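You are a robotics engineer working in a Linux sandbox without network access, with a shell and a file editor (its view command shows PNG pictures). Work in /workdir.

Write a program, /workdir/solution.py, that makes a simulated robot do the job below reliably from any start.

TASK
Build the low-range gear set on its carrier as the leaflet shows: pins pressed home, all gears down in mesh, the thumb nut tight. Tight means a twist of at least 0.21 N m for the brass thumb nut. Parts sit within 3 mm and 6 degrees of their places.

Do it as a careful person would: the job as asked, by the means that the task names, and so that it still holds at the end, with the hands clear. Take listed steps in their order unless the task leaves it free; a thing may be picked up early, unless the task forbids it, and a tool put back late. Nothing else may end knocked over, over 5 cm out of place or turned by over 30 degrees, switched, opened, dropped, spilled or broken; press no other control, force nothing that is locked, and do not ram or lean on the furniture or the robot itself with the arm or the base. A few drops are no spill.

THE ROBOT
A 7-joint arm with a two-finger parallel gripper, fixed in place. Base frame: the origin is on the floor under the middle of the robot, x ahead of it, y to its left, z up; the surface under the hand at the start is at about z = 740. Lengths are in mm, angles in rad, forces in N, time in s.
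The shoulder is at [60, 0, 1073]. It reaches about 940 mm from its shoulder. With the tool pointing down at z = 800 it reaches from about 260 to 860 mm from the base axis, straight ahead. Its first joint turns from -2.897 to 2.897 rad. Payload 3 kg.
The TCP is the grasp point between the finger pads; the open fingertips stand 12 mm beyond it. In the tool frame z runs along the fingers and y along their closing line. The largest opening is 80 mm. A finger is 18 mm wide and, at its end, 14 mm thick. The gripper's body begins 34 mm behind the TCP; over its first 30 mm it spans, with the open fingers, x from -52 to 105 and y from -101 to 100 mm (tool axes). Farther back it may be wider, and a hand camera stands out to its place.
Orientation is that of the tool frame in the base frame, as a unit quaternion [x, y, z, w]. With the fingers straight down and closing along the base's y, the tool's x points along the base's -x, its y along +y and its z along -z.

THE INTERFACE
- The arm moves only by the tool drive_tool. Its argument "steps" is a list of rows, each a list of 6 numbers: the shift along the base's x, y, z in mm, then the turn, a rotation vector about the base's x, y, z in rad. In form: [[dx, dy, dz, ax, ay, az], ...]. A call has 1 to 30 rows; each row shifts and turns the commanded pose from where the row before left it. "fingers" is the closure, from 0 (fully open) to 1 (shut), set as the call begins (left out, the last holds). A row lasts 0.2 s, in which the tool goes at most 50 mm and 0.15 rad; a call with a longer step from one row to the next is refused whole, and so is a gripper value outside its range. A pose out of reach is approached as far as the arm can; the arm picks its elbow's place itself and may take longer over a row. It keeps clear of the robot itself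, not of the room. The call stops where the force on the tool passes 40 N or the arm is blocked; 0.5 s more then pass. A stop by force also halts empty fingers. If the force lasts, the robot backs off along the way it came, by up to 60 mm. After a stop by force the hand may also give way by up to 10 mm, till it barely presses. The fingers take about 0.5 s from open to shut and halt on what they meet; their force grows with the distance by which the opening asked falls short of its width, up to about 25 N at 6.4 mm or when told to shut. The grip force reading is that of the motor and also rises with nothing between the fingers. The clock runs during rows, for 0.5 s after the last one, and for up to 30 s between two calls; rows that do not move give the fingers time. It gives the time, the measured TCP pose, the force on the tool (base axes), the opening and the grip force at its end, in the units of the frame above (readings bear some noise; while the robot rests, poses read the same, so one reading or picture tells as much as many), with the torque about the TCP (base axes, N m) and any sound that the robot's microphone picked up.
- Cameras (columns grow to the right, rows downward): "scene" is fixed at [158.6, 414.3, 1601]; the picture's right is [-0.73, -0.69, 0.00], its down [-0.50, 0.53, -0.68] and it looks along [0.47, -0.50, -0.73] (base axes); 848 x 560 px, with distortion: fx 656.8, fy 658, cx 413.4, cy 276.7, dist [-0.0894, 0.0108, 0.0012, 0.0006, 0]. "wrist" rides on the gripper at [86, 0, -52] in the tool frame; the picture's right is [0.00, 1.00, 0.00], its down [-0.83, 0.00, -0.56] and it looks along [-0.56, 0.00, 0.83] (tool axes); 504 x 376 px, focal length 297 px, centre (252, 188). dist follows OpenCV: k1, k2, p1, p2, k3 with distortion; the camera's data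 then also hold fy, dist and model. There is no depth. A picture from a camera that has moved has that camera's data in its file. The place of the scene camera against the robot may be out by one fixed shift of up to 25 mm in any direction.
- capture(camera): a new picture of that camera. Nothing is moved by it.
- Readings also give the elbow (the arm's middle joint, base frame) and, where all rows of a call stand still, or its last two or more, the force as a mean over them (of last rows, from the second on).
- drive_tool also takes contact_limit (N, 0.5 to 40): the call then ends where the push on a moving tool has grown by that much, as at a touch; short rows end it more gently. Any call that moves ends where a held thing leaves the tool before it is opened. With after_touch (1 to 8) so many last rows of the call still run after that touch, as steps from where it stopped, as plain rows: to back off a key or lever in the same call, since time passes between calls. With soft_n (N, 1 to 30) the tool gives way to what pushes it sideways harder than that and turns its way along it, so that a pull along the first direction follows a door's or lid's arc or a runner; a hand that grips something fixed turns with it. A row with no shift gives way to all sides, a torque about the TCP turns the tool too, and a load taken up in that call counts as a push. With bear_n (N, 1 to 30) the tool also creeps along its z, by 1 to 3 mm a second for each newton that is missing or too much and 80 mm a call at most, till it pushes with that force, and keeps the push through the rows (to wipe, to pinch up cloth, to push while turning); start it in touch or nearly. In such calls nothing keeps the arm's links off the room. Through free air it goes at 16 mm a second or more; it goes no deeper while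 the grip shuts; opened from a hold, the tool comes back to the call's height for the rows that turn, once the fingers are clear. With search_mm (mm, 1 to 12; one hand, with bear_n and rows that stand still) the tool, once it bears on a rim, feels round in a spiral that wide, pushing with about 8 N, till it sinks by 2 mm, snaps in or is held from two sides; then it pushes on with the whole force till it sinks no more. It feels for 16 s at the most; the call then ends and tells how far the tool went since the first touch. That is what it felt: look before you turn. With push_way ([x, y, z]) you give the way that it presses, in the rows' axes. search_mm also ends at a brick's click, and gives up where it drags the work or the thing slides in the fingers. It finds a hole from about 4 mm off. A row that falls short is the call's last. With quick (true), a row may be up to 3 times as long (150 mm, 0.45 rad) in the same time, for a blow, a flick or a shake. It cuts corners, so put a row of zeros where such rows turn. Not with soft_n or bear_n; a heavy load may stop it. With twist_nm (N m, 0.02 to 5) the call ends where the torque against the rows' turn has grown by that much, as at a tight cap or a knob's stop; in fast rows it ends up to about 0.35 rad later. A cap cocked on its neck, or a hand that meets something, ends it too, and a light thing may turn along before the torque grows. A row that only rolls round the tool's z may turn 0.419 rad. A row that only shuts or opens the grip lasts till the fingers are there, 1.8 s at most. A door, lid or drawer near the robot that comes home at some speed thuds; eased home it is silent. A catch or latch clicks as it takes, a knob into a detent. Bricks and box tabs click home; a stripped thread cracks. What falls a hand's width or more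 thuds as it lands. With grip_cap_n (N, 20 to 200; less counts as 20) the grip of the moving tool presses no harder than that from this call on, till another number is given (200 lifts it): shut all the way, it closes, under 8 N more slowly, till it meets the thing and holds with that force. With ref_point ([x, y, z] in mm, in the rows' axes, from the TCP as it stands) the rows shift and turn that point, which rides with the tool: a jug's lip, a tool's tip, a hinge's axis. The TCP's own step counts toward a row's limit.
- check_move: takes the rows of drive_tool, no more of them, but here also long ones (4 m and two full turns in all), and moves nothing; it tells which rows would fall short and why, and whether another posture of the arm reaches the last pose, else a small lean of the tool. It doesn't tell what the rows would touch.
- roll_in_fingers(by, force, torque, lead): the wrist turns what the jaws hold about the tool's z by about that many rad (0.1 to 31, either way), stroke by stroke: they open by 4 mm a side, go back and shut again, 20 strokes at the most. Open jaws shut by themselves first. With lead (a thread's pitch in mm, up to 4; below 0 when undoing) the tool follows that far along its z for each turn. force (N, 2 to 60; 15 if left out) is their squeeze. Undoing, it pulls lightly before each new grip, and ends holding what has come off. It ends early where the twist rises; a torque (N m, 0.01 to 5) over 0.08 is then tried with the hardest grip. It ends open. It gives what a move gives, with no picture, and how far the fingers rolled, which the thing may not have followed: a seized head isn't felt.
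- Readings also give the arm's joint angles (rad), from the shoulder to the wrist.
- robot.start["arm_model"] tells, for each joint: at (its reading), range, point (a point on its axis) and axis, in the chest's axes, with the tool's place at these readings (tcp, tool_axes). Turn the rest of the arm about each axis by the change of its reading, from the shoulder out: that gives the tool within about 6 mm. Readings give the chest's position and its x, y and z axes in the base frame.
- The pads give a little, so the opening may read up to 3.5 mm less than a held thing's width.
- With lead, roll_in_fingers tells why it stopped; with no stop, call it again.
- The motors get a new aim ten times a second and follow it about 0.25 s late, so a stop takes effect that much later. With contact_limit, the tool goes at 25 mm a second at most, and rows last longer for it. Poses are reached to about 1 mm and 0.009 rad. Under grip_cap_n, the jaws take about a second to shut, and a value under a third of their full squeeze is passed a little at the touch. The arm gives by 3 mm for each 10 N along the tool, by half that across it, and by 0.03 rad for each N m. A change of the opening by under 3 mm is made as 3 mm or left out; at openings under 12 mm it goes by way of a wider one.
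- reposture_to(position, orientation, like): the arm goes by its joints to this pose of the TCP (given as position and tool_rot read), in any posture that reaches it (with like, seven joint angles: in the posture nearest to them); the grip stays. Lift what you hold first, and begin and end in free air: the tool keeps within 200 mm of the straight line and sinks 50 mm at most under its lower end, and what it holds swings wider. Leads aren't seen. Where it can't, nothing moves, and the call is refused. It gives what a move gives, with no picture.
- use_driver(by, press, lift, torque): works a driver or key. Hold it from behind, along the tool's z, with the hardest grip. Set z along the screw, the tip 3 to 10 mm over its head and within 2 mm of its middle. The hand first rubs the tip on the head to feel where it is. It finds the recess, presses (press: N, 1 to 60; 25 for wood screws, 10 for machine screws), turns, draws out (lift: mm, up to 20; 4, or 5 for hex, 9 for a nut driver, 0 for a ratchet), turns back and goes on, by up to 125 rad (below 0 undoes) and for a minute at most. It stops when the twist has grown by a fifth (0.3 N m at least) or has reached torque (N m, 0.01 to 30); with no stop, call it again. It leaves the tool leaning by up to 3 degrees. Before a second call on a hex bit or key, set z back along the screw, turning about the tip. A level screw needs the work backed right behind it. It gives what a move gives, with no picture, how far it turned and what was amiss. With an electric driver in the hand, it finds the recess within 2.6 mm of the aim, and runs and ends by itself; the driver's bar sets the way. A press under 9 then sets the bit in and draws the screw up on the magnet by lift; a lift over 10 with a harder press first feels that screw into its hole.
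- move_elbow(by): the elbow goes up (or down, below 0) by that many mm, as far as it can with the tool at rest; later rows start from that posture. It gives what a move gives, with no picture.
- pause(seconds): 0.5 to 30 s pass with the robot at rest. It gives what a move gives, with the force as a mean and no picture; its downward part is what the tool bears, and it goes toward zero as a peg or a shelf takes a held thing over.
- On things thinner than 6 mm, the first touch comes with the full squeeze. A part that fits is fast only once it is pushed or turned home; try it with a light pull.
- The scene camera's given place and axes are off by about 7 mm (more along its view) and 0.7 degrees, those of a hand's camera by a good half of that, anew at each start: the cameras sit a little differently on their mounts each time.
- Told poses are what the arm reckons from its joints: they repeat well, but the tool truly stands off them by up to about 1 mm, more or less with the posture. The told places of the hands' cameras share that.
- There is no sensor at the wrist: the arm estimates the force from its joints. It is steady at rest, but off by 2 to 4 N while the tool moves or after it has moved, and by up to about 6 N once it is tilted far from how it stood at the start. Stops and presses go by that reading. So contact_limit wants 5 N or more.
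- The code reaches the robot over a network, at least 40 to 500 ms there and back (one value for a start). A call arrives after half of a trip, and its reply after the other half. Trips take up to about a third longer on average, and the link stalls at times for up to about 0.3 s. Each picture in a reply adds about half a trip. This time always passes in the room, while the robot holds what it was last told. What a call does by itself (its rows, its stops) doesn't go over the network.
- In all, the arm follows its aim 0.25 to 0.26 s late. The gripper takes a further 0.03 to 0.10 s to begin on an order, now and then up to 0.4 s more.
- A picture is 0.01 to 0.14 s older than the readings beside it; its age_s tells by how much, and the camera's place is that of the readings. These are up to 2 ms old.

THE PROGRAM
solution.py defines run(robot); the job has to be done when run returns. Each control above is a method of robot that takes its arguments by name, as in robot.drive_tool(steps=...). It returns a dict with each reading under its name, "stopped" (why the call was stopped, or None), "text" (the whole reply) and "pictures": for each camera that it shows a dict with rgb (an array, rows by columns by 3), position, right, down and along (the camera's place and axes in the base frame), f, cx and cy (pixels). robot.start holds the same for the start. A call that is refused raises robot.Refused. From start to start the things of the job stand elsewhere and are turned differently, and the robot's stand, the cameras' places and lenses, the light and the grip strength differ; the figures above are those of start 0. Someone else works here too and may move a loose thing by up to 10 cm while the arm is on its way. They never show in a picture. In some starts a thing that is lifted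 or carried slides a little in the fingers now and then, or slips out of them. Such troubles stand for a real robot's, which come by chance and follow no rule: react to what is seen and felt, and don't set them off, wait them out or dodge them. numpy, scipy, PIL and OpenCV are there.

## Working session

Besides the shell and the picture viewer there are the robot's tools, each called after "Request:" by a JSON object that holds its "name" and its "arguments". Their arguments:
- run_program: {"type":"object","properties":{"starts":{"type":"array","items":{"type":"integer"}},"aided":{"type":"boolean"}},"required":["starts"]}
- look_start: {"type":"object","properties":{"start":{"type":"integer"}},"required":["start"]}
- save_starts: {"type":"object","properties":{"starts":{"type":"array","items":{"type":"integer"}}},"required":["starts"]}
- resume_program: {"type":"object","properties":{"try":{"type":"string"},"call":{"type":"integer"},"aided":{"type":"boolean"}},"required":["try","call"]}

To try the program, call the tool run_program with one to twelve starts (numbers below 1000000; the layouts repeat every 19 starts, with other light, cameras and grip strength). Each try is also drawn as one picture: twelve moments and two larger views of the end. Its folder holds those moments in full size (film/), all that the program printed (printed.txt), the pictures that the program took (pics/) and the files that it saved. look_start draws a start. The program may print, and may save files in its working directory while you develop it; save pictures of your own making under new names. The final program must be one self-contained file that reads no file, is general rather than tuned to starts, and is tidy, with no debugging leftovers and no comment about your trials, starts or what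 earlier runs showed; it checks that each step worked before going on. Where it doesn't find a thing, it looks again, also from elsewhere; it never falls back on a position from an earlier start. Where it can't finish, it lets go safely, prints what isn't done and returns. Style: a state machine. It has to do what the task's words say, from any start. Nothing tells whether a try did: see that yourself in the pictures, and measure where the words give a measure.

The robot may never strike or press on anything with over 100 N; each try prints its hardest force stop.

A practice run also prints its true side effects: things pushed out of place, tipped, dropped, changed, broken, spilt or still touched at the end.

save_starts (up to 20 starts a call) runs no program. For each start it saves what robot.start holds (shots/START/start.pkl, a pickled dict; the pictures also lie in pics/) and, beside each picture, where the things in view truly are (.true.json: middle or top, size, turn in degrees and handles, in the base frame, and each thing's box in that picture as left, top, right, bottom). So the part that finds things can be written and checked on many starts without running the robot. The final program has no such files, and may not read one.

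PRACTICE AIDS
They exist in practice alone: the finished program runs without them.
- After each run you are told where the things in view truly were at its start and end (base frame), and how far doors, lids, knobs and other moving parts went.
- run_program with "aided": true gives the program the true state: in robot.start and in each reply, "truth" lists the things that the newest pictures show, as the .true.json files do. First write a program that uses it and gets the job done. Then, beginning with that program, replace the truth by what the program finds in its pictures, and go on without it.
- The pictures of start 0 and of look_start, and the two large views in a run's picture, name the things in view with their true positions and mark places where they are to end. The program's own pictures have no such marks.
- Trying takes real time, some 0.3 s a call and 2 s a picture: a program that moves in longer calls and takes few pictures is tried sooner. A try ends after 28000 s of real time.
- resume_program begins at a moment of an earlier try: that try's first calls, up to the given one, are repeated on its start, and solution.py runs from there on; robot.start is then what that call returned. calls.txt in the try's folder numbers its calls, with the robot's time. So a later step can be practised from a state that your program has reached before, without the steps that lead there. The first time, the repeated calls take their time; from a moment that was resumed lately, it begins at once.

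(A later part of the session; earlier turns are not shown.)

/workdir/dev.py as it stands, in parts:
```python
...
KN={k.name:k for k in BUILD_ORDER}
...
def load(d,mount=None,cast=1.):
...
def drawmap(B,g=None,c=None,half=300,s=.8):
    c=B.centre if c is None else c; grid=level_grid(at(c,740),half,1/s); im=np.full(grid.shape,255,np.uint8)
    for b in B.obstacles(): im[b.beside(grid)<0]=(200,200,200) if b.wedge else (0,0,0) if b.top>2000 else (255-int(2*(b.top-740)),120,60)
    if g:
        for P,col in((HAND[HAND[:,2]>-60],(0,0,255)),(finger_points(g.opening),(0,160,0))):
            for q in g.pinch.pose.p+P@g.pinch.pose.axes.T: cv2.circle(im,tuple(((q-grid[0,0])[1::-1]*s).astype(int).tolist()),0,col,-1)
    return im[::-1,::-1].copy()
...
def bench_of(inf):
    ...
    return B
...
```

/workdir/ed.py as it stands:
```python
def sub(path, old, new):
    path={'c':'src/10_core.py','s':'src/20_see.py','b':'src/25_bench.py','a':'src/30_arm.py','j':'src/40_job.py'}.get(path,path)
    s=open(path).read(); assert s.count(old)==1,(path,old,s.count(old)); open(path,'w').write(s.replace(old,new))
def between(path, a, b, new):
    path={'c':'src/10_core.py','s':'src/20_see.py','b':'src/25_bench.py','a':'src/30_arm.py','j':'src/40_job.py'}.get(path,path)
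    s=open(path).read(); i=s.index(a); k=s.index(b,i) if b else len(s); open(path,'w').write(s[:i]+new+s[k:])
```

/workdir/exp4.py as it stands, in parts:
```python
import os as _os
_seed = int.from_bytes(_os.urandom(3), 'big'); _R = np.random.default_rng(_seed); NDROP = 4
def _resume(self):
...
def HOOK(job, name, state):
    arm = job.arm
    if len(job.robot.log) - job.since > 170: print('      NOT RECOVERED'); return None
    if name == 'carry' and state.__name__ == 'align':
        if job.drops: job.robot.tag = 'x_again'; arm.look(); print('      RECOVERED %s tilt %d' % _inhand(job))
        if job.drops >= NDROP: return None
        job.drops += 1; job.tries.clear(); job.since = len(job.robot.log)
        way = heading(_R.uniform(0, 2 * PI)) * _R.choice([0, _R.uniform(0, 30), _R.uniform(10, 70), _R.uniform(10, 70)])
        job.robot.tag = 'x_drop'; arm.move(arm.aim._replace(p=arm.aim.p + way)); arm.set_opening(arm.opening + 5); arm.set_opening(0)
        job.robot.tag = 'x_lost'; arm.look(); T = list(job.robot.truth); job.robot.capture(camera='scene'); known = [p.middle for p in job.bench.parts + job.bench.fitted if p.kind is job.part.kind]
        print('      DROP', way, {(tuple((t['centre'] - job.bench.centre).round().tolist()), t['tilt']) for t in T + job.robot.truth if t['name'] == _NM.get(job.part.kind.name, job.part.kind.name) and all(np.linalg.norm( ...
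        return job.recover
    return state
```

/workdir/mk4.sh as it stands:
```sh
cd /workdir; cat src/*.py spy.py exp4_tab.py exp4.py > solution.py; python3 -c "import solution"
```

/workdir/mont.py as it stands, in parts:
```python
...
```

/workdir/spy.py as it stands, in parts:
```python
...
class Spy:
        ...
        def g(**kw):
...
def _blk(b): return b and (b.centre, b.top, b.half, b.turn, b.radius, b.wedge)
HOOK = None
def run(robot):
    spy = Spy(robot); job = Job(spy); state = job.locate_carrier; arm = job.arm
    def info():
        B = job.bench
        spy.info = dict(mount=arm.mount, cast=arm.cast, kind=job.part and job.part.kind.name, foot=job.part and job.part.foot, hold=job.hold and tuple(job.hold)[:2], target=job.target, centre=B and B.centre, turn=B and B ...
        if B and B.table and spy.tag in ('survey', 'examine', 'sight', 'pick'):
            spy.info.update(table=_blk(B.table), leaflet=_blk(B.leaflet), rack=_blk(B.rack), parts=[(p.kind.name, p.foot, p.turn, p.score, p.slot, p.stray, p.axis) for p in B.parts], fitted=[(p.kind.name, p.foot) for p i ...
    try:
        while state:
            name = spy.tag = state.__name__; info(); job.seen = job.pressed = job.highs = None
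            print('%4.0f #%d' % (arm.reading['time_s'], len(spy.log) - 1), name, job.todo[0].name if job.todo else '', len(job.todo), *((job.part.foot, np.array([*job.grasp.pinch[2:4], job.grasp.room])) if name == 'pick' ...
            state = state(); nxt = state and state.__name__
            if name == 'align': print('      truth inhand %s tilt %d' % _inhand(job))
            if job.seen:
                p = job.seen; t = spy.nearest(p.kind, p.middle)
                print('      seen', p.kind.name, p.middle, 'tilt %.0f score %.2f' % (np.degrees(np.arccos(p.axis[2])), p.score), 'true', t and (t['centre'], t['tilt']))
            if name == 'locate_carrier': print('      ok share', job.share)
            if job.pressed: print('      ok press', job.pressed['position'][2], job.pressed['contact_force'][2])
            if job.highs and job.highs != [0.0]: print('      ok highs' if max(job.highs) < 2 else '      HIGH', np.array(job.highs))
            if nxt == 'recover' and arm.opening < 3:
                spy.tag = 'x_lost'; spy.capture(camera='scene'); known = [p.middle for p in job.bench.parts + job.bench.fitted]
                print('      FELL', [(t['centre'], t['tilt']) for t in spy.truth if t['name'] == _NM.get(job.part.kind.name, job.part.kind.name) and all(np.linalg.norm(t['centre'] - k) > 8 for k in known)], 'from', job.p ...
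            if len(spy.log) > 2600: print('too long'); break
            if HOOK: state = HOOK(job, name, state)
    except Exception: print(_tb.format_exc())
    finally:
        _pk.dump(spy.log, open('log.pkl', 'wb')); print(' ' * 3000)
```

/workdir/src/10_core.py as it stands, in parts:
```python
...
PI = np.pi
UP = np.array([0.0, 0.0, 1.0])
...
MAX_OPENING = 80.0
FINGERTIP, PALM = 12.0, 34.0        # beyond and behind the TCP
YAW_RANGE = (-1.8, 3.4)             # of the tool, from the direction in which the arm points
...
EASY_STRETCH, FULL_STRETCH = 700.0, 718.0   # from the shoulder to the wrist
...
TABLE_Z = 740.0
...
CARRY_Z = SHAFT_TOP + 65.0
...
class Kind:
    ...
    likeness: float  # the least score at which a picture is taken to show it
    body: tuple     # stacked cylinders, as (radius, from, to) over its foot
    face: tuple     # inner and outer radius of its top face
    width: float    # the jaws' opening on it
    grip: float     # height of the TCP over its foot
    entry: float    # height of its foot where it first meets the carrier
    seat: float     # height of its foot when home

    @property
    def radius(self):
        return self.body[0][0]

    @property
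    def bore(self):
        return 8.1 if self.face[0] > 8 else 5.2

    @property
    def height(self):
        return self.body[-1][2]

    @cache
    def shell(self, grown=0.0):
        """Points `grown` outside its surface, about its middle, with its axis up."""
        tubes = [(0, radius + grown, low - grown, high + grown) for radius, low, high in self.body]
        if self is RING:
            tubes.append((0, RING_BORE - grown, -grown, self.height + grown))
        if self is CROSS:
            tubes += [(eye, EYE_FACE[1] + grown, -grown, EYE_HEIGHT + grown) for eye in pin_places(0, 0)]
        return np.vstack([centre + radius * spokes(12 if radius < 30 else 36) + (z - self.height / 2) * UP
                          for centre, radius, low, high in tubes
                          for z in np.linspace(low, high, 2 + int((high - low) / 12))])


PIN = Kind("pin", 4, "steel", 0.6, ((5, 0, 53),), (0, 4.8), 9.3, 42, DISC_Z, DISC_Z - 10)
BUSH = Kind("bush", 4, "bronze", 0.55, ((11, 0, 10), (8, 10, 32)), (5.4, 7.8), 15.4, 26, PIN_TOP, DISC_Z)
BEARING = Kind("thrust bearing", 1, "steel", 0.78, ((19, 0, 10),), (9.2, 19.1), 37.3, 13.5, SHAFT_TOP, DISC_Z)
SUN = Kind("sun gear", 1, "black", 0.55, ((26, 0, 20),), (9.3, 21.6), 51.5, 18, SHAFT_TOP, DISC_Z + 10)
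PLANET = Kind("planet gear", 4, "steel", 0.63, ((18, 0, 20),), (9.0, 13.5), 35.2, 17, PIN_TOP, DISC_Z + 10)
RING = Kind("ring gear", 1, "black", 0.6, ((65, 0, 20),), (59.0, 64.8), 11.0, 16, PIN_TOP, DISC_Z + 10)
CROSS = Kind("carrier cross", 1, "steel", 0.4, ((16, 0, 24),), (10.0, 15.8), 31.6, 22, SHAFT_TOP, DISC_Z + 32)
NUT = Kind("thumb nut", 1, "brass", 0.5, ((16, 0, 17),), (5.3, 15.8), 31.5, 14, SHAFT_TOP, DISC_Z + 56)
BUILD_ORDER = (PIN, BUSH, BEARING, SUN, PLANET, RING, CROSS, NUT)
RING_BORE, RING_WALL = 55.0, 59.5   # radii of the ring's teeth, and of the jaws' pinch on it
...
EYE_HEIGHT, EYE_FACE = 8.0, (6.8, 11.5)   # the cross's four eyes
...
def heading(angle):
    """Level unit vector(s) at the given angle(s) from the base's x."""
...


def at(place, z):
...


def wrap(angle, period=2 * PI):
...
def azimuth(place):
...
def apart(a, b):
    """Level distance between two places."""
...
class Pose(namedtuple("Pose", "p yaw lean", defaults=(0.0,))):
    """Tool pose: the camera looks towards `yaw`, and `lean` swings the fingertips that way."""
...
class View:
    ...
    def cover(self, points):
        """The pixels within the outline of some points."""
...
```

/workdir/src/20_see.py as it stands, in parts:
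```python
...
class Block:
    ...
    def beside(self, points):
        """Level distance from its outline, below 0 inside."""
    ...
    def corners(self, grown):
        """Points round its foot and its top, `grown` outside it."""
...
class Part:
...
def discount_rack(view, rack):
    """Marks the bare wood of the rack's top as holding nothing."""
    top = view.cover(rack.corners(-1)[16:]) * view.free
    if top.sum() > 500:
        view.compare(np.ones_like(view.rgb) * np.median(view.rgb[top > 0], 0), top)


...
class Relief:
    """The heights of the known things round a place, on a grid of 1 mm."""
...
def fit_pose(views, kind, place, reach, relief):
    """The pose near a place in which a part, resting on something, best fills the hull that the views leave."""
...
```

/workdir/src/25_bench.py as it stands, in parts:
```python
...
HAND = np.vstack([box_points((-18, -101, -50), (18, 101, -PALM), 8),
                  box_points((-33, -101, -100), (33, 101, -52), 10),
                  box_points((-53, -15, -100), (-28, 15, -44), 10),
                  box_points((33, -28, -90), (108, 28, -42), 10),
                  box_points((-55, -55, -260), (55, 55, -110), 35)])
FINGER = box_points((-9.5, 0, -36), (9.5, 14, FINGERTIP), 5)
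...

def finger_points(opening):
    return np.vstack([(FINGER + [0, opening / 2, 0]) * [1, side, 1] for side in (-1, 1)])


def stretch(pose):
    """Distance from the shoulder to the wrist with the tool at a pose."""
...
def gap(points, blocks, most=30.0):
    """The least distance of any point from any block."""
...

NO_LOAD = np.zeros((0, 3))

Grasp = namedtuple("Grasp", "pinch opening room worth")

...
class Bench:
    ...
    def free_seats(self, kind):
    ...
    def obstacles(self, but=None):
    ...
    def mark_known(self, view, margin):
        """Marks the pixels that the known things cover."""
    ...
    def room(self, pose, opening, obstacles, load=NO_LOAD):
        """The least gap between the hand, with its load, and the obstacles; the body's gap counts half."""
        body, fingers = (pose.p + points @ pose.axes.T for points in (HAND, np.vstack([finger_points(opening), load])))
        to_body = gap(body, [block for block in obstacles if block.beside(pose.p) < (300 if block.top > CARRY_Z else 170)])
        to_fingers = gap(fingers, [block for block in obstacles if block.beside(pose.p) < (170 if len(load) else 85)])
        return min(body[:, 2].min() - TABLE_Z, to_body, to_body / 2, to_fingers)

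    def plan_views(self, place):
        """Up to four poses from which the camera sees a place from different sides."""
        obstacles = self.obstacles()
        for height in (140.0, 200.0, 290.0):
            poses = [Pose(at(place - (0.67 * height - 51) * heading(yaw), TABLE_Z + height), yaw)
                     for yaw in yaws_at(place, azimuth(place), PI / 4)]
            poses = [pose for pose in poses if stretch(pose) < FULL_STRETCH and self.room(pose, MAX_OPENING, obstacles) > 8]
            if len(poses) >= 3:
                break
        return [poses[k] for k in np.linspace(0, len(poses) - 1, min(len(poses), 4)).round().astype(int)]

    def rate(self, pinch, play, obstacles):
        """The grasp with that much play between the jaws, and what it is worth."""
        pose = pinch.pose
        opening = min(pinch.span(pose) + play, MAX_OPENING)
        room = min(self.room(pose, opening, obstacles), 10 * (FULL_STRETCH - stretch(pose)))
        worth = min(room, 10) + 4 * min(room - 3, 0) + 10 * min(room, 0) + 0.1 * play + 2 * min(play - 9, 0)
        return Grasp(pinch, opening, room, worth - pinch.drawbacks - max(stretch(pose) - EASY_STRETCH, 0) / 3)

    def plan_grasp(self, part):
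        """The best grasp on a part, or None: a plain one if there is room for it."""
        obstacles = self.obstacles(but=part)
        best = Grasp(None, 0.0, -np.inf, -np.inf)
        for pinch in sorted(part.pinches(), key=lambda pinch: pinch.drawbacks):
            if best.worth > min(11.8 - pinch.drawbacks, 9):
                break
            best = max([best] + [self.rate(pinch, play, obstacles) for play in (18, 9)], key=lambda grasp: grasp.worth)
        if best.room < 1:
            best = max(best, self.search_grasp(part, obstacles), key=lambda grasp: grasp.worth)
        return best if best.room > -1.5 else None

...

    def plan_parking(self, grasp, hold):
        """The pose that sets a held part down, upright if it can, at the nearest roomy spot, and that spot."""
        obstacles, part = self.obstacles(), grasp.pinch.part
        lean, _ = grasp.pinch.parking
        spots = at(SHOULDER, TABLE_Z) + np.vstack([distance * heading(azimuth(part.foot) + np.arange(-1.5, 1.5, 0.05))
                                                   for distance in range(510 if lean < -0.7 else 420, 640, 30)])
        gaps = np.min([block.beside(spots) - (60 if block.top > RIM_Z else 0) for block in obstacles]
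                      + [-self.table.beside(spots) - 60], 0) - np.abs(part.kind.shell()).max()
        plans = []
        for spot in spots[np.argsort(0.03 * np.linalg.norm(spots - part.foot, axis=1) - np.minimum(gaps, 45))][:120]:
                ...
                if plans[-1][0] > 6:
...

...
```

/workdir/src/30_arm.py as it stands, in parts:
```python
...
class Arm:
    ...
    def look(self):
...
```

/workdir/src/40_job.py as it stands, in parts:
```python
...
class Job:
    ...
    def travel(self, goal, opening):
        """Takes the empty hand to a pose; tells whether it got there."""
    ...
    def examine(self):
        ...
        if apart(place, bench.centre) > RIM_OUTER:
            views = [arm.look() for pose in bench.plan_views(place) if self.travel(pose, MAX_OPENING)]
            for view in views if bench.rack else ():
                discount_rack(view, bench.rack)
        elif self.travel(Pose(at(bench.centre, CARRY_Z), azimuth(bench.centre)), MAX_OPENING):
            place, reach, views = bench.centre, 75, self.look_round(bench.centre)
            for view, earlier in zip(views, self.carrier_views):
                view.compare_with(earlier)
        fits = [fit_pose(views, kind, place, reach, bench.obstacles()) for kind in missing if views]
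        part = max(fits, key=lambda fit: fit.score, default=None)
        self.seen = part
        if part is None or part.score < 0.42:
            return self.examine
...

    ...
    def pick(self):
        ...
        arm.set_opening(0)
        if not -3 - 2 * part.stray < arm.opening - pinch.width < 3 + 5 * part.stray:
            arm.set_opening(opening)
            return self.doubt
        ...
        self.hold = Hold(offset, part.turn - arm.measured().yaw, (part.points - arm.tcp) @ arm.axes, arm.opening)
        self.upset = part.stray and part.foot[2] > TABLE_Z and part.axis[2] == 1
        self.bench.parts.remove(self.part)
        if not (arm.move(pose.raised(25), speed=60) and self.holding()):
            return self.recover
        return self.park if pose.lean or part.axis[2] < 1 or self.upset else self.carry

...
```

```bash
cd /workdir && cat > t26.py <<'E'
from dev import *
V=load('runs/029_start17'); inf=[v for v in V if v.tag=='sight'][0].info; R=np.random.default_rng(1)
def scene(kind,n):
    B=bench_of(inf); B.fitted=[]
    for k in BUILD_ORDER:
        for _ in range(k.count if k is not kind else n): B.fitted.append(Part(k,B.free_seats(k)[0],B.turn))
        if k is kind: return B
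kind=KN[sys.argv[1]]; tilt=np.radians(float(sys.argv[2])); z=float(sys.argv[3])
for i in range(int(sys.argv[4])):
    B=scene(kind,i%kind.count)
    while 1:
        m=at(B.centre+R.uniform(-55,55,3),z); a=R.uniform(-PI,PI); ax=np.sin(tilt)*heading(a)+np.cos(tilt)*UP
        p=Part(kind,m-kind.height/2*ax,0,1,None,True,ax)
        P=p.points; P=np.vstack([P]+[(P[:-12]*f+P[12:]*(1-f)) for f in (.25,.5,.75)]+[m[None]])
        if apart(m,B.centre)<55 and gap(P,B.obstacles())>-.5: break
    t0=time.time(); g=B.plan_grasp(p); d=m-B.centre; az=np.arctan2(d[1],d[0])
    print(i%4,'r %.0f az %.0f dir %.0f'%(apart(m,B.centre),np.degrees(wrap(az-B.turn,PI/2)),np.degrees(wrap(a-az))),g and (np.array(g.pinch[1:]).round(1).tolist(),'askew %.2f open %.0f room %.1f'%(g.pinch.askew,g.opening,g.room)),'%.0fs'%(time.time()-t0),flush=True)
E
python3 t26.py bush 98 790.3 16 > o1.txt & (python3 t26.py pin 90 785.1 12; python3 t26.py "planet gear" 0 800 4) > o2.txt; wait; cat o1.txt o2.txt
```

```text
0 r 22 az 22 dir 125 ([15.2, 0.9, 0.4, 3.8, 11.0], 'askew 0.99 open 44 room 2.5') 10s
1 r 37 az 2 dir 89 ([3.0, -0.3, -0.2, -6.3, 10.7], 'askew 0.93 open 67 room 0.6') 11s
2 r 46 az -18 dir -80 ([28.6, 3.4, -0.8, -5.9, 11.0], 'askew 0.89 open 52 room 2.8') 12s
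3 r 31 az -1 dir 8 ([29.0, 0.4, -0.3, 3.2, 10.6], 'askew 0.95 open 67 room 2.3') 13s
0 r 39 az 4 dir 50 ([28.5, 0.0, -0.3, 3.5, 11.0], 'askew 0.59 open 48 room 2.0') 10s
1 r 40 az 17 dir 30 ([28.8, 1.7, -0.8, -3.7, 11.0], 'askew 0.77 open 51 room 3.0') 11s
2 r 30 az -8 dir -42 ([3.0, 2.6, -0.8, -5.7, 11.0], 'askew 0.95 open 48 room 2.2') 11s
3 r 25 az -13 dir -168 ([21.4, -0.9, 0.4, 1.9, 11.0], 'askew 0.80 open 47 room 1.6') 13s
0 r 22 az 5 dir 80 ([29.0, 2.9, 0.4, -2.6, 11.0], 'askew 0.13 open 26 room 1.8') 11s
1 r 33 az 5 dir -143 ([3.1, 2.3, -0.2, -0.2, 9.7], 'askew 0.99 open 68 room 0.8') 11s
2 r 38 az 6 dir 56 ([3.6, 0.5, 0.0, -6.7, 11.0], 'askew 0.82 open 46 room 0.9') 12s
3 r 25 az 15 dir 136 ([17.9, 0.9, -0.8, -7.0, 10.9], 'askew 0.98 open 45 room 2.5') 13s
0 r 27 az -25 dir -168 ([14.5, -0.6, -0.7, -5.0, 11.0], 'askew 0.38 open 40 room 3.3') 10s
1 r 33 az -12 dir -13 ([29.0, -1.6, 0.4, -5.7, 11.0], 'askew 0.90 open 51 room 1.3') 11s
2 r 41 az 5 dir -122 ([3.0, 1.5, -0.2, -4.4, 11.0], 'askew 0.89 open 48 room 0.6') 12s
3 r 41 az 3 dir 103 ([3.2, -1.7, -0.2, -1.7, 11.0], 'askew 0.92 open 68 room 0.4') 13s
0 r 22 az 22 dir 125 ([42.0, -0.6, 0.4, 0.0, 0.0], 'askew 0.00 open 19 room 0.4') 14s
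1 r 42 az 15 dir 80 ([49.7, 3.2, -0.4, -7.0, 11.0], 'askew 1.00 open 80 room 3.1') 15s
2 r 33 az -24 dir 84 ([49.8, 1.0, -0.5, -7.0, 11.0], 'askew 1.00 open 80 room 2.9') 16s
3 r 37 az 2 dir 89 ([3.0, 0.0, -0.4, 1.7, -0.3], 'askew 1.00 open 80 room 0.4') 18s
0 r 44 az -33 dir 83 ([48.9, 2.4, 0.1, 2.2, 11.0], 'askew 1.00 open 80 room 3.2') 11s
1 r 33 az 32 dir -46 ([47.0, -0.3, -0.5, -7.0, 11.0], 'askew 1.00 open 80 room 3.0') 14s
2 r 19 az -24 dir 72 ([42.0, 0.8, -0.8, 0.0, 0.0], 'askew 0.00 open 28 room 0.4') 13s
3 r 20 az -40 dir 41 ([26.0, -0.3, -0.8, 0.0, 0.0], 'askew 0.29 open 36 room 0.2') 18s
0 r 32 az 28 dir -137 ([28.6, 2.7, -0.6, -6.9, 11.0], 'askew 0.15 open 21 room 2.8') 14s
1 r 14 az 10 dir 70 ([48.0, 1.4, 0.4, 0.0, 0.0], 'askew 0.00 open 28 room 0.5') 13s
2 r 14 az 29 dir 99 ([48.0, 0.7, 0.4, 0.0, 0.0], 'askew 0.00 open 28 room -0.1') 13s
3 r 30 az -8 dir -42 ([27.7, 0.7, -0.7, -7.0, 11.0], 'askew 0.00 open 19 room 2.7') 14s
0 r 50 az -1 dir 73 ([17.0, 1.6, -0.8, 0.0, 0.0], 'askew 0.00 open 54 room 2.4') 6s
1 r 51 az -3 dir 26 ([17.0, 0.0, 0.2, 0.0, 0.0], 'askew 0.00 open 54 room 2.1') 6s
2 r 48 az -44 dir 74 ([17.0, -0.4, 0.2, 0.0, 0.0], 'askew 0.00 open 54 room 3.5') 6s
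3 r 47 az -13 dir -77 ([17.0, 1.4, -0.0, 7.0, 10.7], 'askew 0.00 open 44 room 3.7') 19s
```

```bash
cd /workdir && python3 - <<'E'
from ed import *
between('s','''    @property
    def pose(self):''','''    @property
    def parking(self):''','''    @property
    def point(self):
        """The point of the part that the pads take between them: on its axis, or in the ring's wall."""
        part, y = self.part, heading(self.yaw + PI / 2)
        wall = (y - (y @ part.axis) * part.axis) / np.sqrt(1.0001 - self.askew ** 2)
        return part.foot + self.height * part.axis + (part.kind is RING) * RING_WALL * wall

    def jaws(self):
        """The TCP's pose, high enough to clear what the part rests on, and the opening that just passes the part."""
        part, kind, lean, points = self.part, self.part.kind, self.lean, self.part.points
        axes = Pose(part.foot, self.yaw, lean).axes
        overhang = max(-FINGERTIP * np.sin(lean) - PAD * np.cos(lean), 0) * (self.depth == 0)
        tcp = self.point - axes @ [self.shift, 0, self.depth] + 1.5 * overhang * heading(self.yaw)
        floor = part.foot[2] + (kind is CROSS) * EYE_HEIGHT if part.axis[2] == 1 else points[:, 2].min()
        tcp[2] = max(tcp[2], floor + FINGERTIP * np.cos(lean) + PAD * abs(np.sin(lean)) + 1.2)
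        x, y, z = ((points - tcp) @ axes).T
        y = y[(np.abs(x) < PAD + 5) & (z < FINGERTIP + 3) & (np.abs(y) < (30 if kind is RING else 80))]
        if part.axis[2] == 1 or not len(y):
            return Pose(tcp, self.yaw, lean), self.width
        return Pose(tcp + (y.max() + y.min()) / 2 * axes[:, 1], self.yaw, lean), max(np.ptp(y), self.width)

    @property
    def pose(self):
        return self.jaws()[0]

    @property
    def drawbacks(self):
        """How much less it is liked than a plain upright grasp, in mm of room."""
        return (20 * min(self.askew, np.sqrt(1.0001 - self.askew ** 2)) + 3 * self.endwise
                + 0.5 * abs(self.yaw - azimuth(self.part.foot)) + (self.height != self.part.kind.grip)
                + 12 * (not self.parking[1]) + (4 + 2 * abs(self.lean) if self.lean else 0))

''')
sub('c','''FINGERTIP, PALM = 12.0, 34.0        # beyond and behind the TCP''','''FINGERTIP, PALM, PAD = 12.0, 34.0, 9.0      # beyond, behind and beside the TCP''')
between('b','''        pose = pinch.pose
        opening = min''','''    def plan_grasp(self, part):''','''        pose, span = pinch.jaws()
        opening = span + play
        closing = np.vstack([finger_points(width) for width in np.arange(pinch.width, opening, 16)])
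        room = min(self.room(pose, opening, obstacles, closing if pinch.part.stray else NO_LOAD),
                   10 * (FULL_STRETCH - stretch(pose)), MAX_OPENING - opening - 1.5)
        worth = min(room, 10) + 4 * min(room - 3, 0) + 10 * min(room, 0) + 0.1 * play + min(play - 9, 0)
        if pinch.depth:
            x, _, z = (pinch.point - pose.p) @ pose.axes
            bite = min(PAD - abs(x), FINGERTIP - z)
            worth += 6 * min(bite - 4, 0) + 20 * min(bite - 1, 0)
        return Grasp(pinch, opening, room, worth - pinch.drawbacks - max(stretch(pose) - EASY_STRETCH, 0) / 3)

''')
sub('b','''        to_fingers = gap(fingers, [block for block in obstacles if block.beside(pose.p) < (170 if len(load) else 85)])''','''        near = np.linalg.norm(fingers - pose.p, axis=1).max() + 15
        to_fingers = gap(fingers, [block for block in obstacles if block.beside(pose.p) < near])''')
E
python3 t26.py bush 98 790.3 16 > o1.txt & (python3 t26.py pin 90 785.1 12; python3 t26.py "planet gear" 0 800 4) > o2.txt; wait; cat o1.txt o2.txt
```

```text
0 r 22 az 22 dir 125 ([3.0, 0.8, 0.4, 4.6, 8.0], 'askew 0.97 open 44 room 2.2') 11s
1 r 37 az 2 dir 89 ([11.7, 0.8, -0.2, -6.6, 10.9], 'askew 0.73 open 36 room -0.4') 10s
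2 r 46 az -18 dir -80 ([3.0, 0.3, -0.0, -5.8, 9.7], 'askew 0.90 open 39 room 0.1') 8s
3 r 31 az -1 dir 8 None 8s
0 r 39 az 4 dir 50 ([3.0, 2.3, 0.4, 1.2, 7.1], 'askew 0.23 open 30 room -1.2') 7s
1 r 40 az 17 dir 30 ([4.8, 0.8, -0.0, -0.4, 8.1], 'askew 0.03 open 30 room -0.2') 7s
2 r 30 az -8 dir -42 ([8.5, 0.7, -0.1, 4.3, 6.9], 'askew 0.02 open 29 room -0.6') 8s
3 r 25 az -13 dir -168 ([20.1, 2.3, -0.1, 1.6, 8.0], 'askew 0.71 open 45 room -0.7') 9s
0 r 22 az 5 dir 80 ([29.0, 2.8, 0.4, -1.1, 6.4], 'askew 0.28 open 27 room 1.2') 7s
1 r 33 az 5 dir -143 ([18.6, 0.8, 0.2, 3.3, 8.1], 'askew 0.10 open 29 room 0.1') 7s
2 r 38 az 6 dir 56 ([4.9, 2.4, 0.1, -0.5, 11.0], 'askew 0.27 open 32 room -0.0') 8s
3 r 25 az 15 dir 136 ([3.0, 0.9, -0.8, -5.0, 8.0], 'askew 0.98 open 43 room 1.0') 9s
0 r 27 az -25 dir -168 ([22.8, -0.6, -0.4, 1.9, -2.0], 'askew 0.33 open 33 room -1.1') 7s
1 r 33 az -12 dir -13 ([12.4, 2.5, -0.1, -3.5, 7.6], 'askew 0.21 open 28 room -0.2') 7s
2 r 41 az 5 dir -122 ([12.3, -0.5, 0.1, 6.7, 11.0], 'askew 0.01 open 29 room -0.0') 8s
3 r 41 az 3 dir 103 ([7.5, 3.4, -0.4, -7.0, 11.0], 'askew 0.06 open 30 room 0.1') 11s
0 r 22 az 22 dir 125 ([42.0, -0.6, 0.4, 0.0, 0.0], 'askew 0.00 open 19 room 1.1') 5s
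1 r 42 az 15 dir 80 None 14s
2 r 33 az -24 dir 84 ([28.4, 2.6, -0.8, -4.6, 7.6], 'askew 0.01 open 15 room 0.1') 11s
3 r 37 az 2 dir 89 ([22.7, 1.5, -0.7, -3.1, 5.6], 'askew 0.04 open 14 room -1.2') 11s
0 r 44 az -33 dir 83 None 7s
1 r 33 az 32 dir -46 ([4.2, -0.6, -0.5, -3.9, 5.0], 'askew 0.93 open 61 room 0.6') 9s
2 r 19 az -24 dir 72 ([42.0, 0.8, -0.8, 0.0, 0.0], 'askew 0.00 open 28 room 1.0') 3s
3 r 20 az -40 dir 41 ([33.5, -0.9, -0.5, -4.3, 6.0], 'askew 0.79 open 57 room -0.3') 11s
0 r 32 az 28 dir -137 ([26.0, -0.3, 0.4, 0.0, 0.0], 'askew 0.00 open 19 room 1.2') 4s
1 r 14 az 10 dir 70 ([48.0, 1.4, 0.4, 0.0, 0.0], 'askew 0.00 open 28 room 1.2') 2s
2 r 14 az 29 dir 99 ([50.0, 0.7, -0.8, 5.5, -0.5], 'askew 0.04 open 19 room 0.7') 8s
3 r 30 az -8 dir -42 ([26.0, 0.7, -0.6, 0.0, 0.0], 'askew 0.00 open 19 room 1.0') 3s
0 r 50 az -1 dir 73 ([17.0, 1.6, -0.8, 0.0, 0.0], 'askew 0.00 open 53 room 2.4') 4s
1 r 51 az -3 dir 26 ([17.0, 0.0, 0.2, 0.0, 0.0], 'askew 0.00 open 53 room 2.1') 4s
2 r 48 az -44 dir 74 ([17.0, -0.4, 0.2, 0.0, 0.0], 'askew 0.00 open 53 room 3.5') 4s
3 r 47 az -13 dir -77 ([9.1, 1.4, -0.2, 4.8, 7.6], 'askew 0.00 open 44 room 1.0') 12s
```

```bash
cd /workdir && python3 - <<'E'
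from ed import *
between('b','''        closing = np.vstack([finger_points(width)''','''        worth = min(room, 10)''','''        room = min(self.room(pose, opening, obstacles), 10 * (FULL_STRETCH - stretch(pose)), MAX_OPENING - opening - 1.5)
        for width in np.arange(pinch.width, opening, 16) if pinch.part.stray and room > -1 else ():
            room = min(room, max(finger_room(pose, width, obstacles), -1))
''')
between('b','''        body, fingers = (pose.p''','''    def plan_views''','''        body = pose.p + HAND @ pose.axes.T
        least = gap(body, [block for block in obstacles if block.beside(pose.p) < (300 if block.top > CARRY_Z else 170)])
        return min(body[:, 2].min() - TABLE_Z, least, least / 2, finger_room(pose, opening, obstacles, load))

''')
sub('b','''NO_LOAD = np.zeros((0, 3))

''','''def finger_room(pose, opening, obstacles, load=NO_LOAD):
    """The least gap between the fingers, with their load, and the obstacles."""
    points = np.vstack([(FINGER + [0, opening / 2, 0]) * [1, side, 1] for side in (-1, 1)] + [load])
    near = np.linalg.norm(points, axis=1).max() + 15
    return gap(pose.p + points @ pose.axes.T, [block for block in obstacles if block.beside(pose.p) < near])


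''')
sub('b','''

def finger_points(opening):
    return np.vstack([(FINGER + [0, opening / 2, 0]) * [1, side, 1] for side in (-1, 1)])
''','''NO_LOAD = np.zeros((0, 3))
''')
sub('j','''            views = [arm.look() for pose in bench.plan_views(place) if self.travel(pose, MAX_OPENING)]
            for view in views if bench.rack else ():
                discount_rack(view, bench.rack)
''','''            views = [arm.look() for pose in bench.plan_views(place) if self.travel(pose, MAX_OPENING)]
            for view in views:
                bench.mark_known(view, 2)
                discount_rack(view, bench.rack)
''')
sub('s','''    top = view.cover(rack.corners(-1)[16:]) * view.free
    if top.sum() > 500:''','''    top = view.free * (view.cover(rack.corners(-1)[16:]) if rack else 0)
    if top.sum() > 500:''')
sub('j','''        fits = [fit_pose(views, kind, place, reach, bench.obstacles()) for kind in missing if views]
''','''        relief = Relief(bench.obstacles(), place, reach + 110)
        fits = [fit_pose(views, kind, place, reach, relief) for kind in missing if views]
''')
sub('j','part.score < 0.42','part.score < 0.45')
sub('j','''        if not -3 - 2 * part.stray < arm.opening - pinch.width < 3 + 5 * part.stray:
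''','''        if not self.bench.is_gripped(self.part, self.grasp, arm.opening):
''')
sub('b','''    def plan_parking(self''','''    def is_gripped(self, part, grasp, opening):
        """Whether jaws that have shut to an opening hold the part, and nothing else with it."""
        pose, span = grasp.pinch.jaws()
        if not part.stray:
            return abs(opening - span) < 3
        touch_nothing = finger_room(pose, opening - 5, self.obstacles(but=part)) > min(grasp.room, 0) - 0.6
        return touch_nothing and min(grasp.pinch.width, part.kind.width) - 4 < opening < span + 7

    def plan_parking(self''')
sub('j','''        self.upset = part.stray and part.foot[2] > TABLE_Z and part.axis[2] == 1
''','''        self.upset = part.stray and (part.foot[2] > TABLE_Z + 1 or part.axis[2] < 1)
''')
sub('j','return self.park if pose.lean or part.axis[2] < 1 or self.upset else self.carry','return self.park if pose.lean or self.upset else self.carry')
sub('dev.py','(finger_points(g.opening),','(np.vstack([(FINGER+[0,g.opening/2,0])*[1,s,1] for s in(-1,1)]),')
sub('exp4.py','NDROP = 4','NDROP = 3')
sub('exp4.py',"[0, _R.uniform(0, 30), _R.uniform(10, 70), _R.uniform(10, 70)]","[0, _R.uniform(0, 30), _R.uniform(5, 30), _R.uniform(10, 40)]")
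sub('exp4.py',"job.robot.tag = 'x_drop';","way *= -1 if (job.target - job.bench.centre) @ way > 0 else 1; job.robot.tag = 'x_drop';")
sub('spy.py',"print('%4.0f #%d' % (arm.reading['time_s'], len(spy.log) - 1)","print('%4.0f #%d' % (_tm.time() - _t0, len(spy.log) - 1)")
sub('spy.py',"HOOK = None\n","HOOK = None; _t0 = _tm.time()\n")
sub('spy.py',"suspects=job.suspects","suspects=list(job.suspects)")
E
python3 t26.py pin 90 785.1 5; sh mk4.sh
```

```text
0 r 22 az 22 dir 125 ([42.0, -0.6, 0.4, 0.0, 0.0], 'askew 0.00 open 19 room 1.1') 5s
1 r 42 az 15 dir 80 None 15s
2 r 33 az -24 dir 84 ([28.4, 2.6, -0.8, -4.6, 7.6], 'askew 0.01 open 15 room 0.1') 17s
3 r 37 az 2 dir 89 ([25.0, 1.6, -0.7, -3.5, 5.8], 'askew 0.01 open 14 room -1.3') 17s
0 r 44 az -33 dir 83 None 11s
```

Request:
{"name": "resume_program", "arguments": {"try": "029_start3", "call": 162, "aided": true}}

```text
start 3: the program ran to its end; ended at 783 s after 268 calls; force stops 0; side effects: gs bush is still touched; picture: runs/032_start3/film.png
truly, at the start (base frame, mm): bronze bush middle [576.0, -193.0, 756.0], turned -49.0 degrees; planet gear middle [467.0, -39.0, 750.0], turned 166.0 degrees; bronze bush middle [506.0, -169.0, 756.0], turned -87.0 degrees; planet gear middle [782.0, 26.0, 750.0], turned 82.0 degrees; bronze bush middle [634.0, -173.0, 756.0], turned -179.0 degrees; planet gear middle [496.0, -107.0, 750.0], turned 175.0 degrees; bronze bush middle [671.0, -214.0, 756.0], turned 5.0 degrees; planet gear middle [604.0, -428.0, 750.0], turned 83.0 degrees; thrust bearing middle [891.0, 288.0, 745.0], turned 71.0 degrees; sun gear middle [707.0, 198.0, 750.0], turned 130.0 degrees; ring gear middle [586.0, 191.0, 750.0], turned -91.0 degrees; carrier cross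 middle [636.0, 415.0, 752.0], turned 38.0 degrees; planet pin middle [757.0, -142.0, 770.0], turned -84.0 degrees; planet pin middle [762.0, -185.0, 770.0], turned -84.0 degrees; planet pin middle [767.0, -229.0, 770.0], turned -84.0 degrees; planet pin middle [771.0, -273.0, 770.0], turned -84.0 degrees
truly, at the end (base frame, mm): bronze bush middle [638.0, -8.0, 796.0], turned -72.0 degrees; planet gear middle [467.0, -39.0, 750.0], turned 166.0 degrees; bronze bush middle [506.0, -169.0, 756.0], turned -87.0 degrees; planet gear middle [782.0, 26.0, 750.0], turned 82.0 degrees; bronze bush middle [581.0, -8.0, 891.0], turned -160.0 degrees; planet gear middle [496.0, -107.0, 750.0], turned 175.0 degrees; thrust bearing middle [891.0, 288.0, 745.0], turned 71.0 degrees; sun gear middle [707.0, 198.0, 750.0], turned 130.0 degrees; ring gear middle [586.0, 191.0, 750.0], turned -91.0 degrees; carrier cross middle [636.0, 415.0, 752.0], turned 38.0 degrees; planet pin middle [638.0, 48.0, 796.0], turned -29.0 degrees; planet pin middle [582.0, 48.0, 796.0], turned 83.0 degrees; planet pin middle [582.0, -8.0, 796.0], turned 143.0 degrees; planet pin middle [638.0, -8.0, 796.0], turned -96.0 degrees; brass thumb nut middle [433.0, 212.0, 748.0], turned -49.0 degrees; pin holder middle [765.0, -207.0, 750.0], turned -84.0 degrees
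```

Request:
{"name": "resume_program", "arguments": {"try": "029_start3", "call": 343, "aided": true}}

```text
start 3: the program ran to its end; ended at 1231 s after 317 calls; force stops 1, the hardest at 40 N; side effects: gs planet is still touched; picture: runs/033_start3/film.png
truly, at the start (base frame, mm): bronze bush middle [576.0, -193.0, 756.0], turned -49.0 degrees; planet gear middle [467.0, -39.0, 750.0], turned 166.0 degrees; bronze bush middle [506.0, -169.0, 756.0], turned -87.0 degrees; planet gear middle [782.0, 26.0, 750.0], turned 82.0 degrees; bronze bush middle [634.0, -173.0, 756.0], turned -179.0 degrees; planet gear middle [496.0, -107.0, 750.0], turned 175.0 degrees; bronze bush middle [671.0, -214.0, 756.0], turned 5.0 degrees; planet gear middle [604.0, -428.0, 750.0], turned 83.0 degrees; thrust bearing middle [891.0, 288.0, 745.0], turned 71.0 degrees; sun gear middle [707.0, 198.0, 750.0], turned 130.0 degrees; ring gear middle [586.0, 191.0, 750.0], turned -91.0 degrees; carrier cross middle [636.0, 415.0, 752.0], turned 38.0 degrees; planet pin middle [757.0, -142.0, 770.0], turned -84.0 degrees; planet pin middle [762.0, -185.0, 770.0], turned -84.0 degrees; planet pin middle [767.0, -229.0, 770.0], turned -84.0 degrees; planet pin middle [771.0, -273.0, 770.0], turned -84.0 degrees
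truly, at the end (base frame, mm): bronze bush middle [638.0, -8.0, 796.0], turned -69.0 degrees; planet gear middle [638.0, -8.0, 800.0], turned 144.0 degrees; bronze bush middle [639.0, 48.0, 796.0], turned -20.0 degrees; planet gear middle [782.0, 26.0, 750.0], turned 82.0 degrees; bronze bush middle [582.0, -8.0, 796.0], turned 28.0 degrees; planet gear middle [581.0, 49.0, 887.0], turned 65.0 degrees; bronze bush middle [582.0, 48.0, 796.0], turned 158.0 degrees; planet gear middle [582.0, -8.0, 800.0], turned -125.0 degrees; sun gear middle [610.0, 20.0, 800.0], turned -164.0 degrees; ring gear middle [586.0, 191.0, 750.0], turned -91.0 degrees; carrier cross middle [636.0, 415.0, 752.0], turned 38.0 degrees; planet pin middle [638.0, 48.0, 796.0], turned -31.0 degrees; planet pin middle [582.0, 48.0, 796.0], turned 81.0 degrees; planet pin middle [582.0, -8.0, 796.0], turned 146.0 degrees; planet pin middle [638.0, -8.0, 796.0], turned -96.0 degrees; brass thumb nut middle [433.0, 212.0, 748.0], turned -49.0 degrees
```

```bash
cd /workdir && python3 rep.py 032 033; grep -h "^ *[0-9]* #" runs/032*/printed.txt | head -40 | cut -c1-100
```

```text
== 032_start3
   carry bush12 DROP [ 0. -0.  0.] {((-29.0, -7.0, 16.0), 0)} centre [609.6  21.1 780. ]
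  #43 recover bush12
  #44 survey bush12
   examine bush12 seen bush [581.8  16.  796. ] tilt 0 score 0.78 true ([581.0, 14.0, 796.0], 0)
  #80 park bush12
  #85 doubt bush12
   examine bush12 seen bush [462.6 116.2 756. ] tilt 0 score 0.83 true ([463.0, 115.0, 756.0], 0)
   carry bush12 RECOVERED [-0.1  0.2  0.3] tilt 0
   carry bush12 DROP [ 17.4 -14.   -0. ] {((-10.0, -42.0, 16.0), 0)} centre [609.6  21.1 780. ]
  #121 recover bush12
  #122 survey bush12
   examine bush12 seen bush [599.4 -19.3 796. ] tilt 0 score 0.77 true ([600.0, -21.0, 796.0], 0)
  #157 park bush12
  #161 doubt bush12
   examine bush12 seen bush [ 643.7 -140.   756. ] tilt 0 score 0.83 true ([644.0, -142.0, 756.0], 0)
   carry bush12 RECOVERED [-1.6  0.4  0.1] tilt 0
   carry bush12 DROP [12.8 14.5  0. ] {((-17.0, -14.0, 16.0), 0)} centre [609.6  21.1 780. ]
  #196 recover bush12
  #197 survey bush12
   examine bush12 seen bush [593.9   7.1 796. ] tilt 0 score 0.67 true ([593.0, 7.0, 796.0], 0)
  #233 park bush12
  #238 doubt bush12
   examine bush12 seen bush [ 643.3 -140.6  756. ] tilt 0 score 0.84 true ([643.0, -142.0, 756.0], 0)
   carry bush12 RECOVERED [-0.2  0.5 -0.1] tilt 0
   pops: {}
== 033_start3
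   carry planet6 DROP [16.2  5.3 -0. ] {((-10.0, -44.0, 18.0), 90)} centre [609.6  21.1 780. ]
  #44 recover planet6
  #45 survey planet6
   examine planet6 seen planet gear [598.4 -20.4 799. ] tilt 81 score 0.89 true ([600.0, -23.0, 798.0], 90)
  #82 doubt planet6
   examine planet6 seen planet gear [600.8 -19.9 798.1] tilt 90 score 0.91 true ([600.0, -23.0, 798.0], 90)
  #100 doubt planet6
   examine planet6 seen planet gear [601.6 -20.8 798. ] tilt 90 score 0.90 true ([600.0, -23.0, 798.0], 90)
  #119 park planet6
  #123 doubt planet6
   examine planet6 seen planet gear [ 585.7 -126.7  759. ] tilt 83 score 0.86 true ([585.0, -127.0, 758.0], 90)
  #146 park planet6
   carry planet6 RECOVERED [-0.3 -0.1 -0.2] tilt 0
   carry planet6 DROP [3.4 2.2 0. ] {((-28.0, -29.0, 20.0), 0)} centre [609.6  21.1 780. ]
  #176 recover planet6
  #177 survey planet6
   examine planet6 seen planet gear [580.   -7.9 801. ] tilt 0 score 0.80 true ([582.0, -8.0, 800.0], 0)
  #207 adopt planet6
   carry planet5 RECOVERED [-0.8  0.2  0.2] tilt 0
   carry planet5 DROP [ 0. -0.  0.] {((-30.0, 29.0, 37.0), 17)} centre [609.6  21.1 780. ]
  #261 recover planet5
  #262 survey planet5
   examine planet5 seen planet gear [578.8  51.9 816.4] tilt 25 score 0.92 true ([580.0, 50.0, 817.0], 17)
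  #298 park planet5
   carry planet5 RECOVERED [-0.   0.6  0.3] tilt 0
   pops: {'pick planet': '#119'}
   1 #0 locate_carrier pin 17
  12 #8 survey bush 12
  42 #24 examine bush 12
  42 #24 choose bush 12
  42 #24 sight bush 12
  48 #28 pick bush 12 [ 634.1 -171.8  740. ] [-0.3  0.  14. ]
  53 #32 carry bush 12 [ 0.5  0.  25.8] 15.4
  78 #43 recover bush 12
  79 #44 survey bush 12
 109 #62 examine bush 12
 130 #73 examine bush 12
 130 #73 choose bush 12
 143 #73 sight bush 12
 158 #76 pick bush 12 [581.8  16.  780. ] [-0.8  0.2  1.7]
 163 #80 park bush 12 [ 2.1  0.  32.4] 15.4
 173 #85 doubt bush 12
 173 #85 examine bush 12
 198 #103 examine bush 12
 198 #103 choose bush 12
 198 #103 sight bush 12
 204 #106 pick bush 12 [462.6 116.2 740. ] [ 0.3  0.  14.2]
 211 #110 carry bush 12 [ 0.7  0.  25.9] 15.4
      #118 {'fingers': 0.745} [598.7, -21.4, 901.1] [0.9, 1.8, -0.2] 20.2 None thud
 236 #121 recover bush 12
 237 #122 survey bush 12
 265 #139 examine bush 12
 285 #150 examine bush 12
 285 #150 choose bush 12
 290 #150 sight bush 12
 300 #153 pick bush 12 [599.4 -19.3 780. ] [-0.6 -0.5  1.6]
 306 #157 park bush 12 [-10.9   0.   22.7] 15.7
 315 #161 doubt bush 12
 315 #161 examine bush 12
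 336 #177 examine bush 12
 336 #177 choose bush 12
 336 #177 sight bush 12
 342 #180 pick bush 12 [ 643.7 -140.   740. ] [-0.4  0.   7.4]
 347 #184 carry bush 12 [-0.1  0.  25.7] 15.4
 373 #196 recover bush 12
 373 #197 survey bush 12
```

```bash
cd /workdir && python3 - <<'E'
from ed import *
sub('exp4.py',"        if job.drops >= NDROP: return None\n","        if job.drops >= NDROP: job.since = len(job.robot.log); return state\n")
sub('exp4.py',"    arm = job.arm\n","    arm = job.arm\n    if state and state.__name__ == 'record' and job.drops >= NDROP: return None\n")
E
sh mk4.sh
```

```text
(no output)
```

Request:
{"name": "resume_program", "arguments": {"try": "029_start3", "call": 477, "aided": true}}

```text
start 3: the program ran to its end; ended at 1260 s after 121 calls; force stops 0; side effects: none; picture: runs/034_start3/film.png
truly, at the start (base frame, mm): bronze bush middle [576.0, -193.0, 756.0], turned -49.0 degrees; planet gear middle [467.0, -39.0, 750.0], turned 166.0 degrees; bronze bush middle [506.0, -169.0, 756.0], turned -87.0 degrees; planet gear middle [782.0, 26.0, 750.0], turned 82.0 degrees; bronze bush middle [634.0, -173.0, 756.0], turned -179.0 degrees; planet gear middle [496.0, -107.0, 750.0], turned 175.0 degrees; bronze bush middle [671.0, -214.0, 756.0], turned 5.0 degrees; planet gear middle [604.0, -428.0, 750.0], turned 83.0 degrees; thrust bearing middle [891.0, 288.0, 745.0], turned 71.0 degrees; sun gear middle [707.0, 198.0, 750.0], turned 130.0 degrees; ring gear middle [586.0, 191.0, 750.0], turned -91.0 degrees; carrier cross middle [636.0, 415.0, 752.0], turned 38.0 degrees; planet pin middle [757.0, -142.0, 770.0], turned -84.0 degrees; planet pin middle [762.0, -185.0, 770.0], turned -84.0 degrees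; planet pin middle [767.0, -229.0, 770.0], turned -84.0 degrees; planet pin middle [771.0, -273.0, 770.0], turned -84.0 degrees
truly, at the end (base frame, mm): planet gear middle [638.0, -9.0, 800.0], turned 142.0 degrees; planet gear middle [638.0, 48.0, 800.0], turned 124.0 degrees; planet gear middle [581.0, 48.0, 800.0], turned -54.0 degrees; planet gear middle [582.0, -8.0, 800.0], turned -37.0 degrees; sun gear middle [610.0, 20.0, 800.0], turned -164.0 degrees; ring gear middle [609.0, 19.0, 800.0], turned -26.0 degrees; carrier cross middle [610.0, 20.0, 824.0], turned 90.0 degrees; planet pin middle [638.0, 48.0, 796.0], turned -31.0 degrees; planet pin middle [582.0, 48.0, 796.0], turned 81.0 degrees; planet pin middle [582.0, -8.0, 796.0], turned 146.0 degrees; planet pin middle [638.0, -8.0, 796.0], turned -96.0 degrees; brass thumb nut middle [610.0, 20.0, 844.0], turned -64.0 degrees; leaflet middle [929.0, 19.0, 873.0], turned -90.0 degrees; pin holder middle [765.0, -207.0, 750.0], turned -84.0 degrees
```

Request:
{"name": "resume_program", "arguments": {"try": "029_start3", "call": 452, "aided": true}}

```text
start 3: the program ran to its end; ended at 1343 s after 297 calls; force stops 0; side effects: none; picture: runs/035_start3/film.png
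truly, at the start (base frame, mm): bronze bush middle [576.0, -193.0, 756.0], turned -49.0 degrees; planet gear middle [467.0, -39.0, 750.0], turned 166.0 degrees; bronze bush middle [506.0, -169.0, 756.0], turned -87.0 degrees; planet gear middle [782.0, 26.0, 750.0], turned 82.0 degrees; bronze bush middle [634.0, -173.0, 756.0], turned -179.0 degrees; planet gear middle [496.0, -107.0, 750.0], turned 175.0 degrees; bronze bush middle [671.0, -214.0, 756.0], turned 5.0 degrees; planet gear middle [604.0, -428.0, 750.0], turned 83.0 degrees; thrust bearing middle [891.0, 288.0, 745.0], turned 71.0 degrees; sun gear middle [707.0, 198.0, 750.0], turned 130.0 degrees; ring gear middle [586.0, 191.0, 750.0], turned -91.0 degrees; carrier cross middle [636.0, 415.0, 752.0], turned 38.0 degrees; planet pin middle [757.0, -142.0, 770.0], turned -84.0 degrees; planet pin middle [762.0, -185.0, 770.0], turned -84.0 degrees; planet pin middle [767.0, -229.0, 770.0], turned -84.0 degrees; planet pin middle [771.0, -273.0, 770.0], turned -84.0 degrees
truly, at the end (base frame, mm): bronze bush middle [638.0, -8.0, 796.0], turned -69.0 degrees; planet gear middle [638.0, -9.0, 800.0], turned 142.0 degrees; bronze bush middle [638.0, 48.0, 796.0], turned -22.0 degrees; planet gear middle [638.0, 48.0, 800.0], turned 124.0 degrees; bronze bush middle [582.0, -8.0, 796.0], turned 33.0 degrees; planet gear middle [581.0, 48.0, 800.0], turned -54.0 degrees; bronze bush middle [581.0, 48.0, 796.0], turned 158.0 degrees; planet gear middle [582.0, -8.0, 800.0], turned -38.0 degrees; sun gear middle [610.0, 20.0, 800.0], turned -164.0 degrees; ring gear middle [609.0, 19.0, 800.0], turned -26.0 degrees; carrier cross middle [461.0, -127.0, 752.0], turned 73.0 degrees; planet pin middle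 [638.0, 48.0, 796.0], turned -31.0 degrees; planet pin middle [582.0, 48.0, 796.0], turned 80.0 degrees; planet pin middle [582.0, -8.0, 796.0], turned 146.0 degrees; planet pin middle [638.0, -8.0, 796.0], turned -96.0 degrees; brass thumb nut middle [433.0, 212.0, 748.0], turned -49.0 degrees
```

Request:
{"name": "resume_program", "arguments": {"try": "029_start3", "call": 422, "aided": true}}

```text
start 3: the program ran to its end; ended at 1455 s after 376 calls; force stops 0; side effects: none; picture: runs/036_start3/film.png
truly, at the start (base frame, mm): bronze bush middle [576.0, -193.0, 756.0], turned -49.0 degrees; planet gear middle [467.0, -39.0, 750.0], turned 166.0 degrees; bronze bush middle [506.0, -169.0, 756.0], turned -87.0 degrees; planet gear middle [782.0, 26.0, 750.0], turned 82.0 degrees; bronze bush middle [634.0, -173.0, 756.0], turned -179.0 degrees; planet gear middle [496.0, -107.0, 750.0], turned 175.0 degrees; bronze bush middle [671.0, -214.0, 756.0], turned 5.0 degrees; planet gear middle [604.0, -428.0, 750.0], turned 83.0 degrees; thrust bearing middle [891.0, 288.0, 745.0], turned 71.0 degrees; sun gear middle [707.0, 198.0, 750.0], turned 130.0 degrees; ring gear middle [586.0, 191.0, 750.0], turned -91.0 degrees; carrier cross middle [636.0, 415.0, 752.0], turned 38.0 degrees; planet pin middle [757.0, -142.0, 770.0], turned -84.0 degrees; planet pin middle [762.0, -185.0, 770.0], turned -84.0 degrees; planet pin middle [767.0, -229.0, 770.0], turned -84.0 degrees; planet pin middle [771.0, -273.0, 770.0], turned -84.0 degrees
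truly, at the end (base frame, mm): bronze bush middle [638.0, -8.0, 796.0], turned -65.0 degrees; planet gear middle [638.0, -8.0, 800.0], turned 146.0 degrees; bronze bush middle [638.0, 48.0, 796.0], turned -21.0 degrees; planet gear middle [638.0, 49.0, 800.0], turned 124.0 degrees; bronze bush middle [582.0, -8.0, 796.0], turned 31.0 degrees; planet gear middle [582.0, 48.0, 800.0], turned -58.0 degrees; bronze bush middle [582.0, 48.0, 796.0], turned 157.0 degrees; planet gear middle [582.0, -8.0, 800.0], turned -39.0 degrees; sun gear middle [610.0, 20.0, 800.0], turned -163.0 degrees; ring gear middle [610.0, 21.0, 800.0], turned -142.0 degrees; carrier cross middle [636.0, 415.0, 752.0], turned 38.0 degrees; planet pin middle [638.0, 48.0, 796.0], turned -31.0 degrees; planet pin middle [582.0, 48.0, 796.0], turned 80.0 degrees; planet pin middle [582.0, -8.0, 796.0], turned 146.0 degrees; planet pin middle [638.0, -8.0, 796.0], turned -98.0 degrees; brass thumb nut middle [433.0, 212.0, 748.0], turned -49.0 degrees
```

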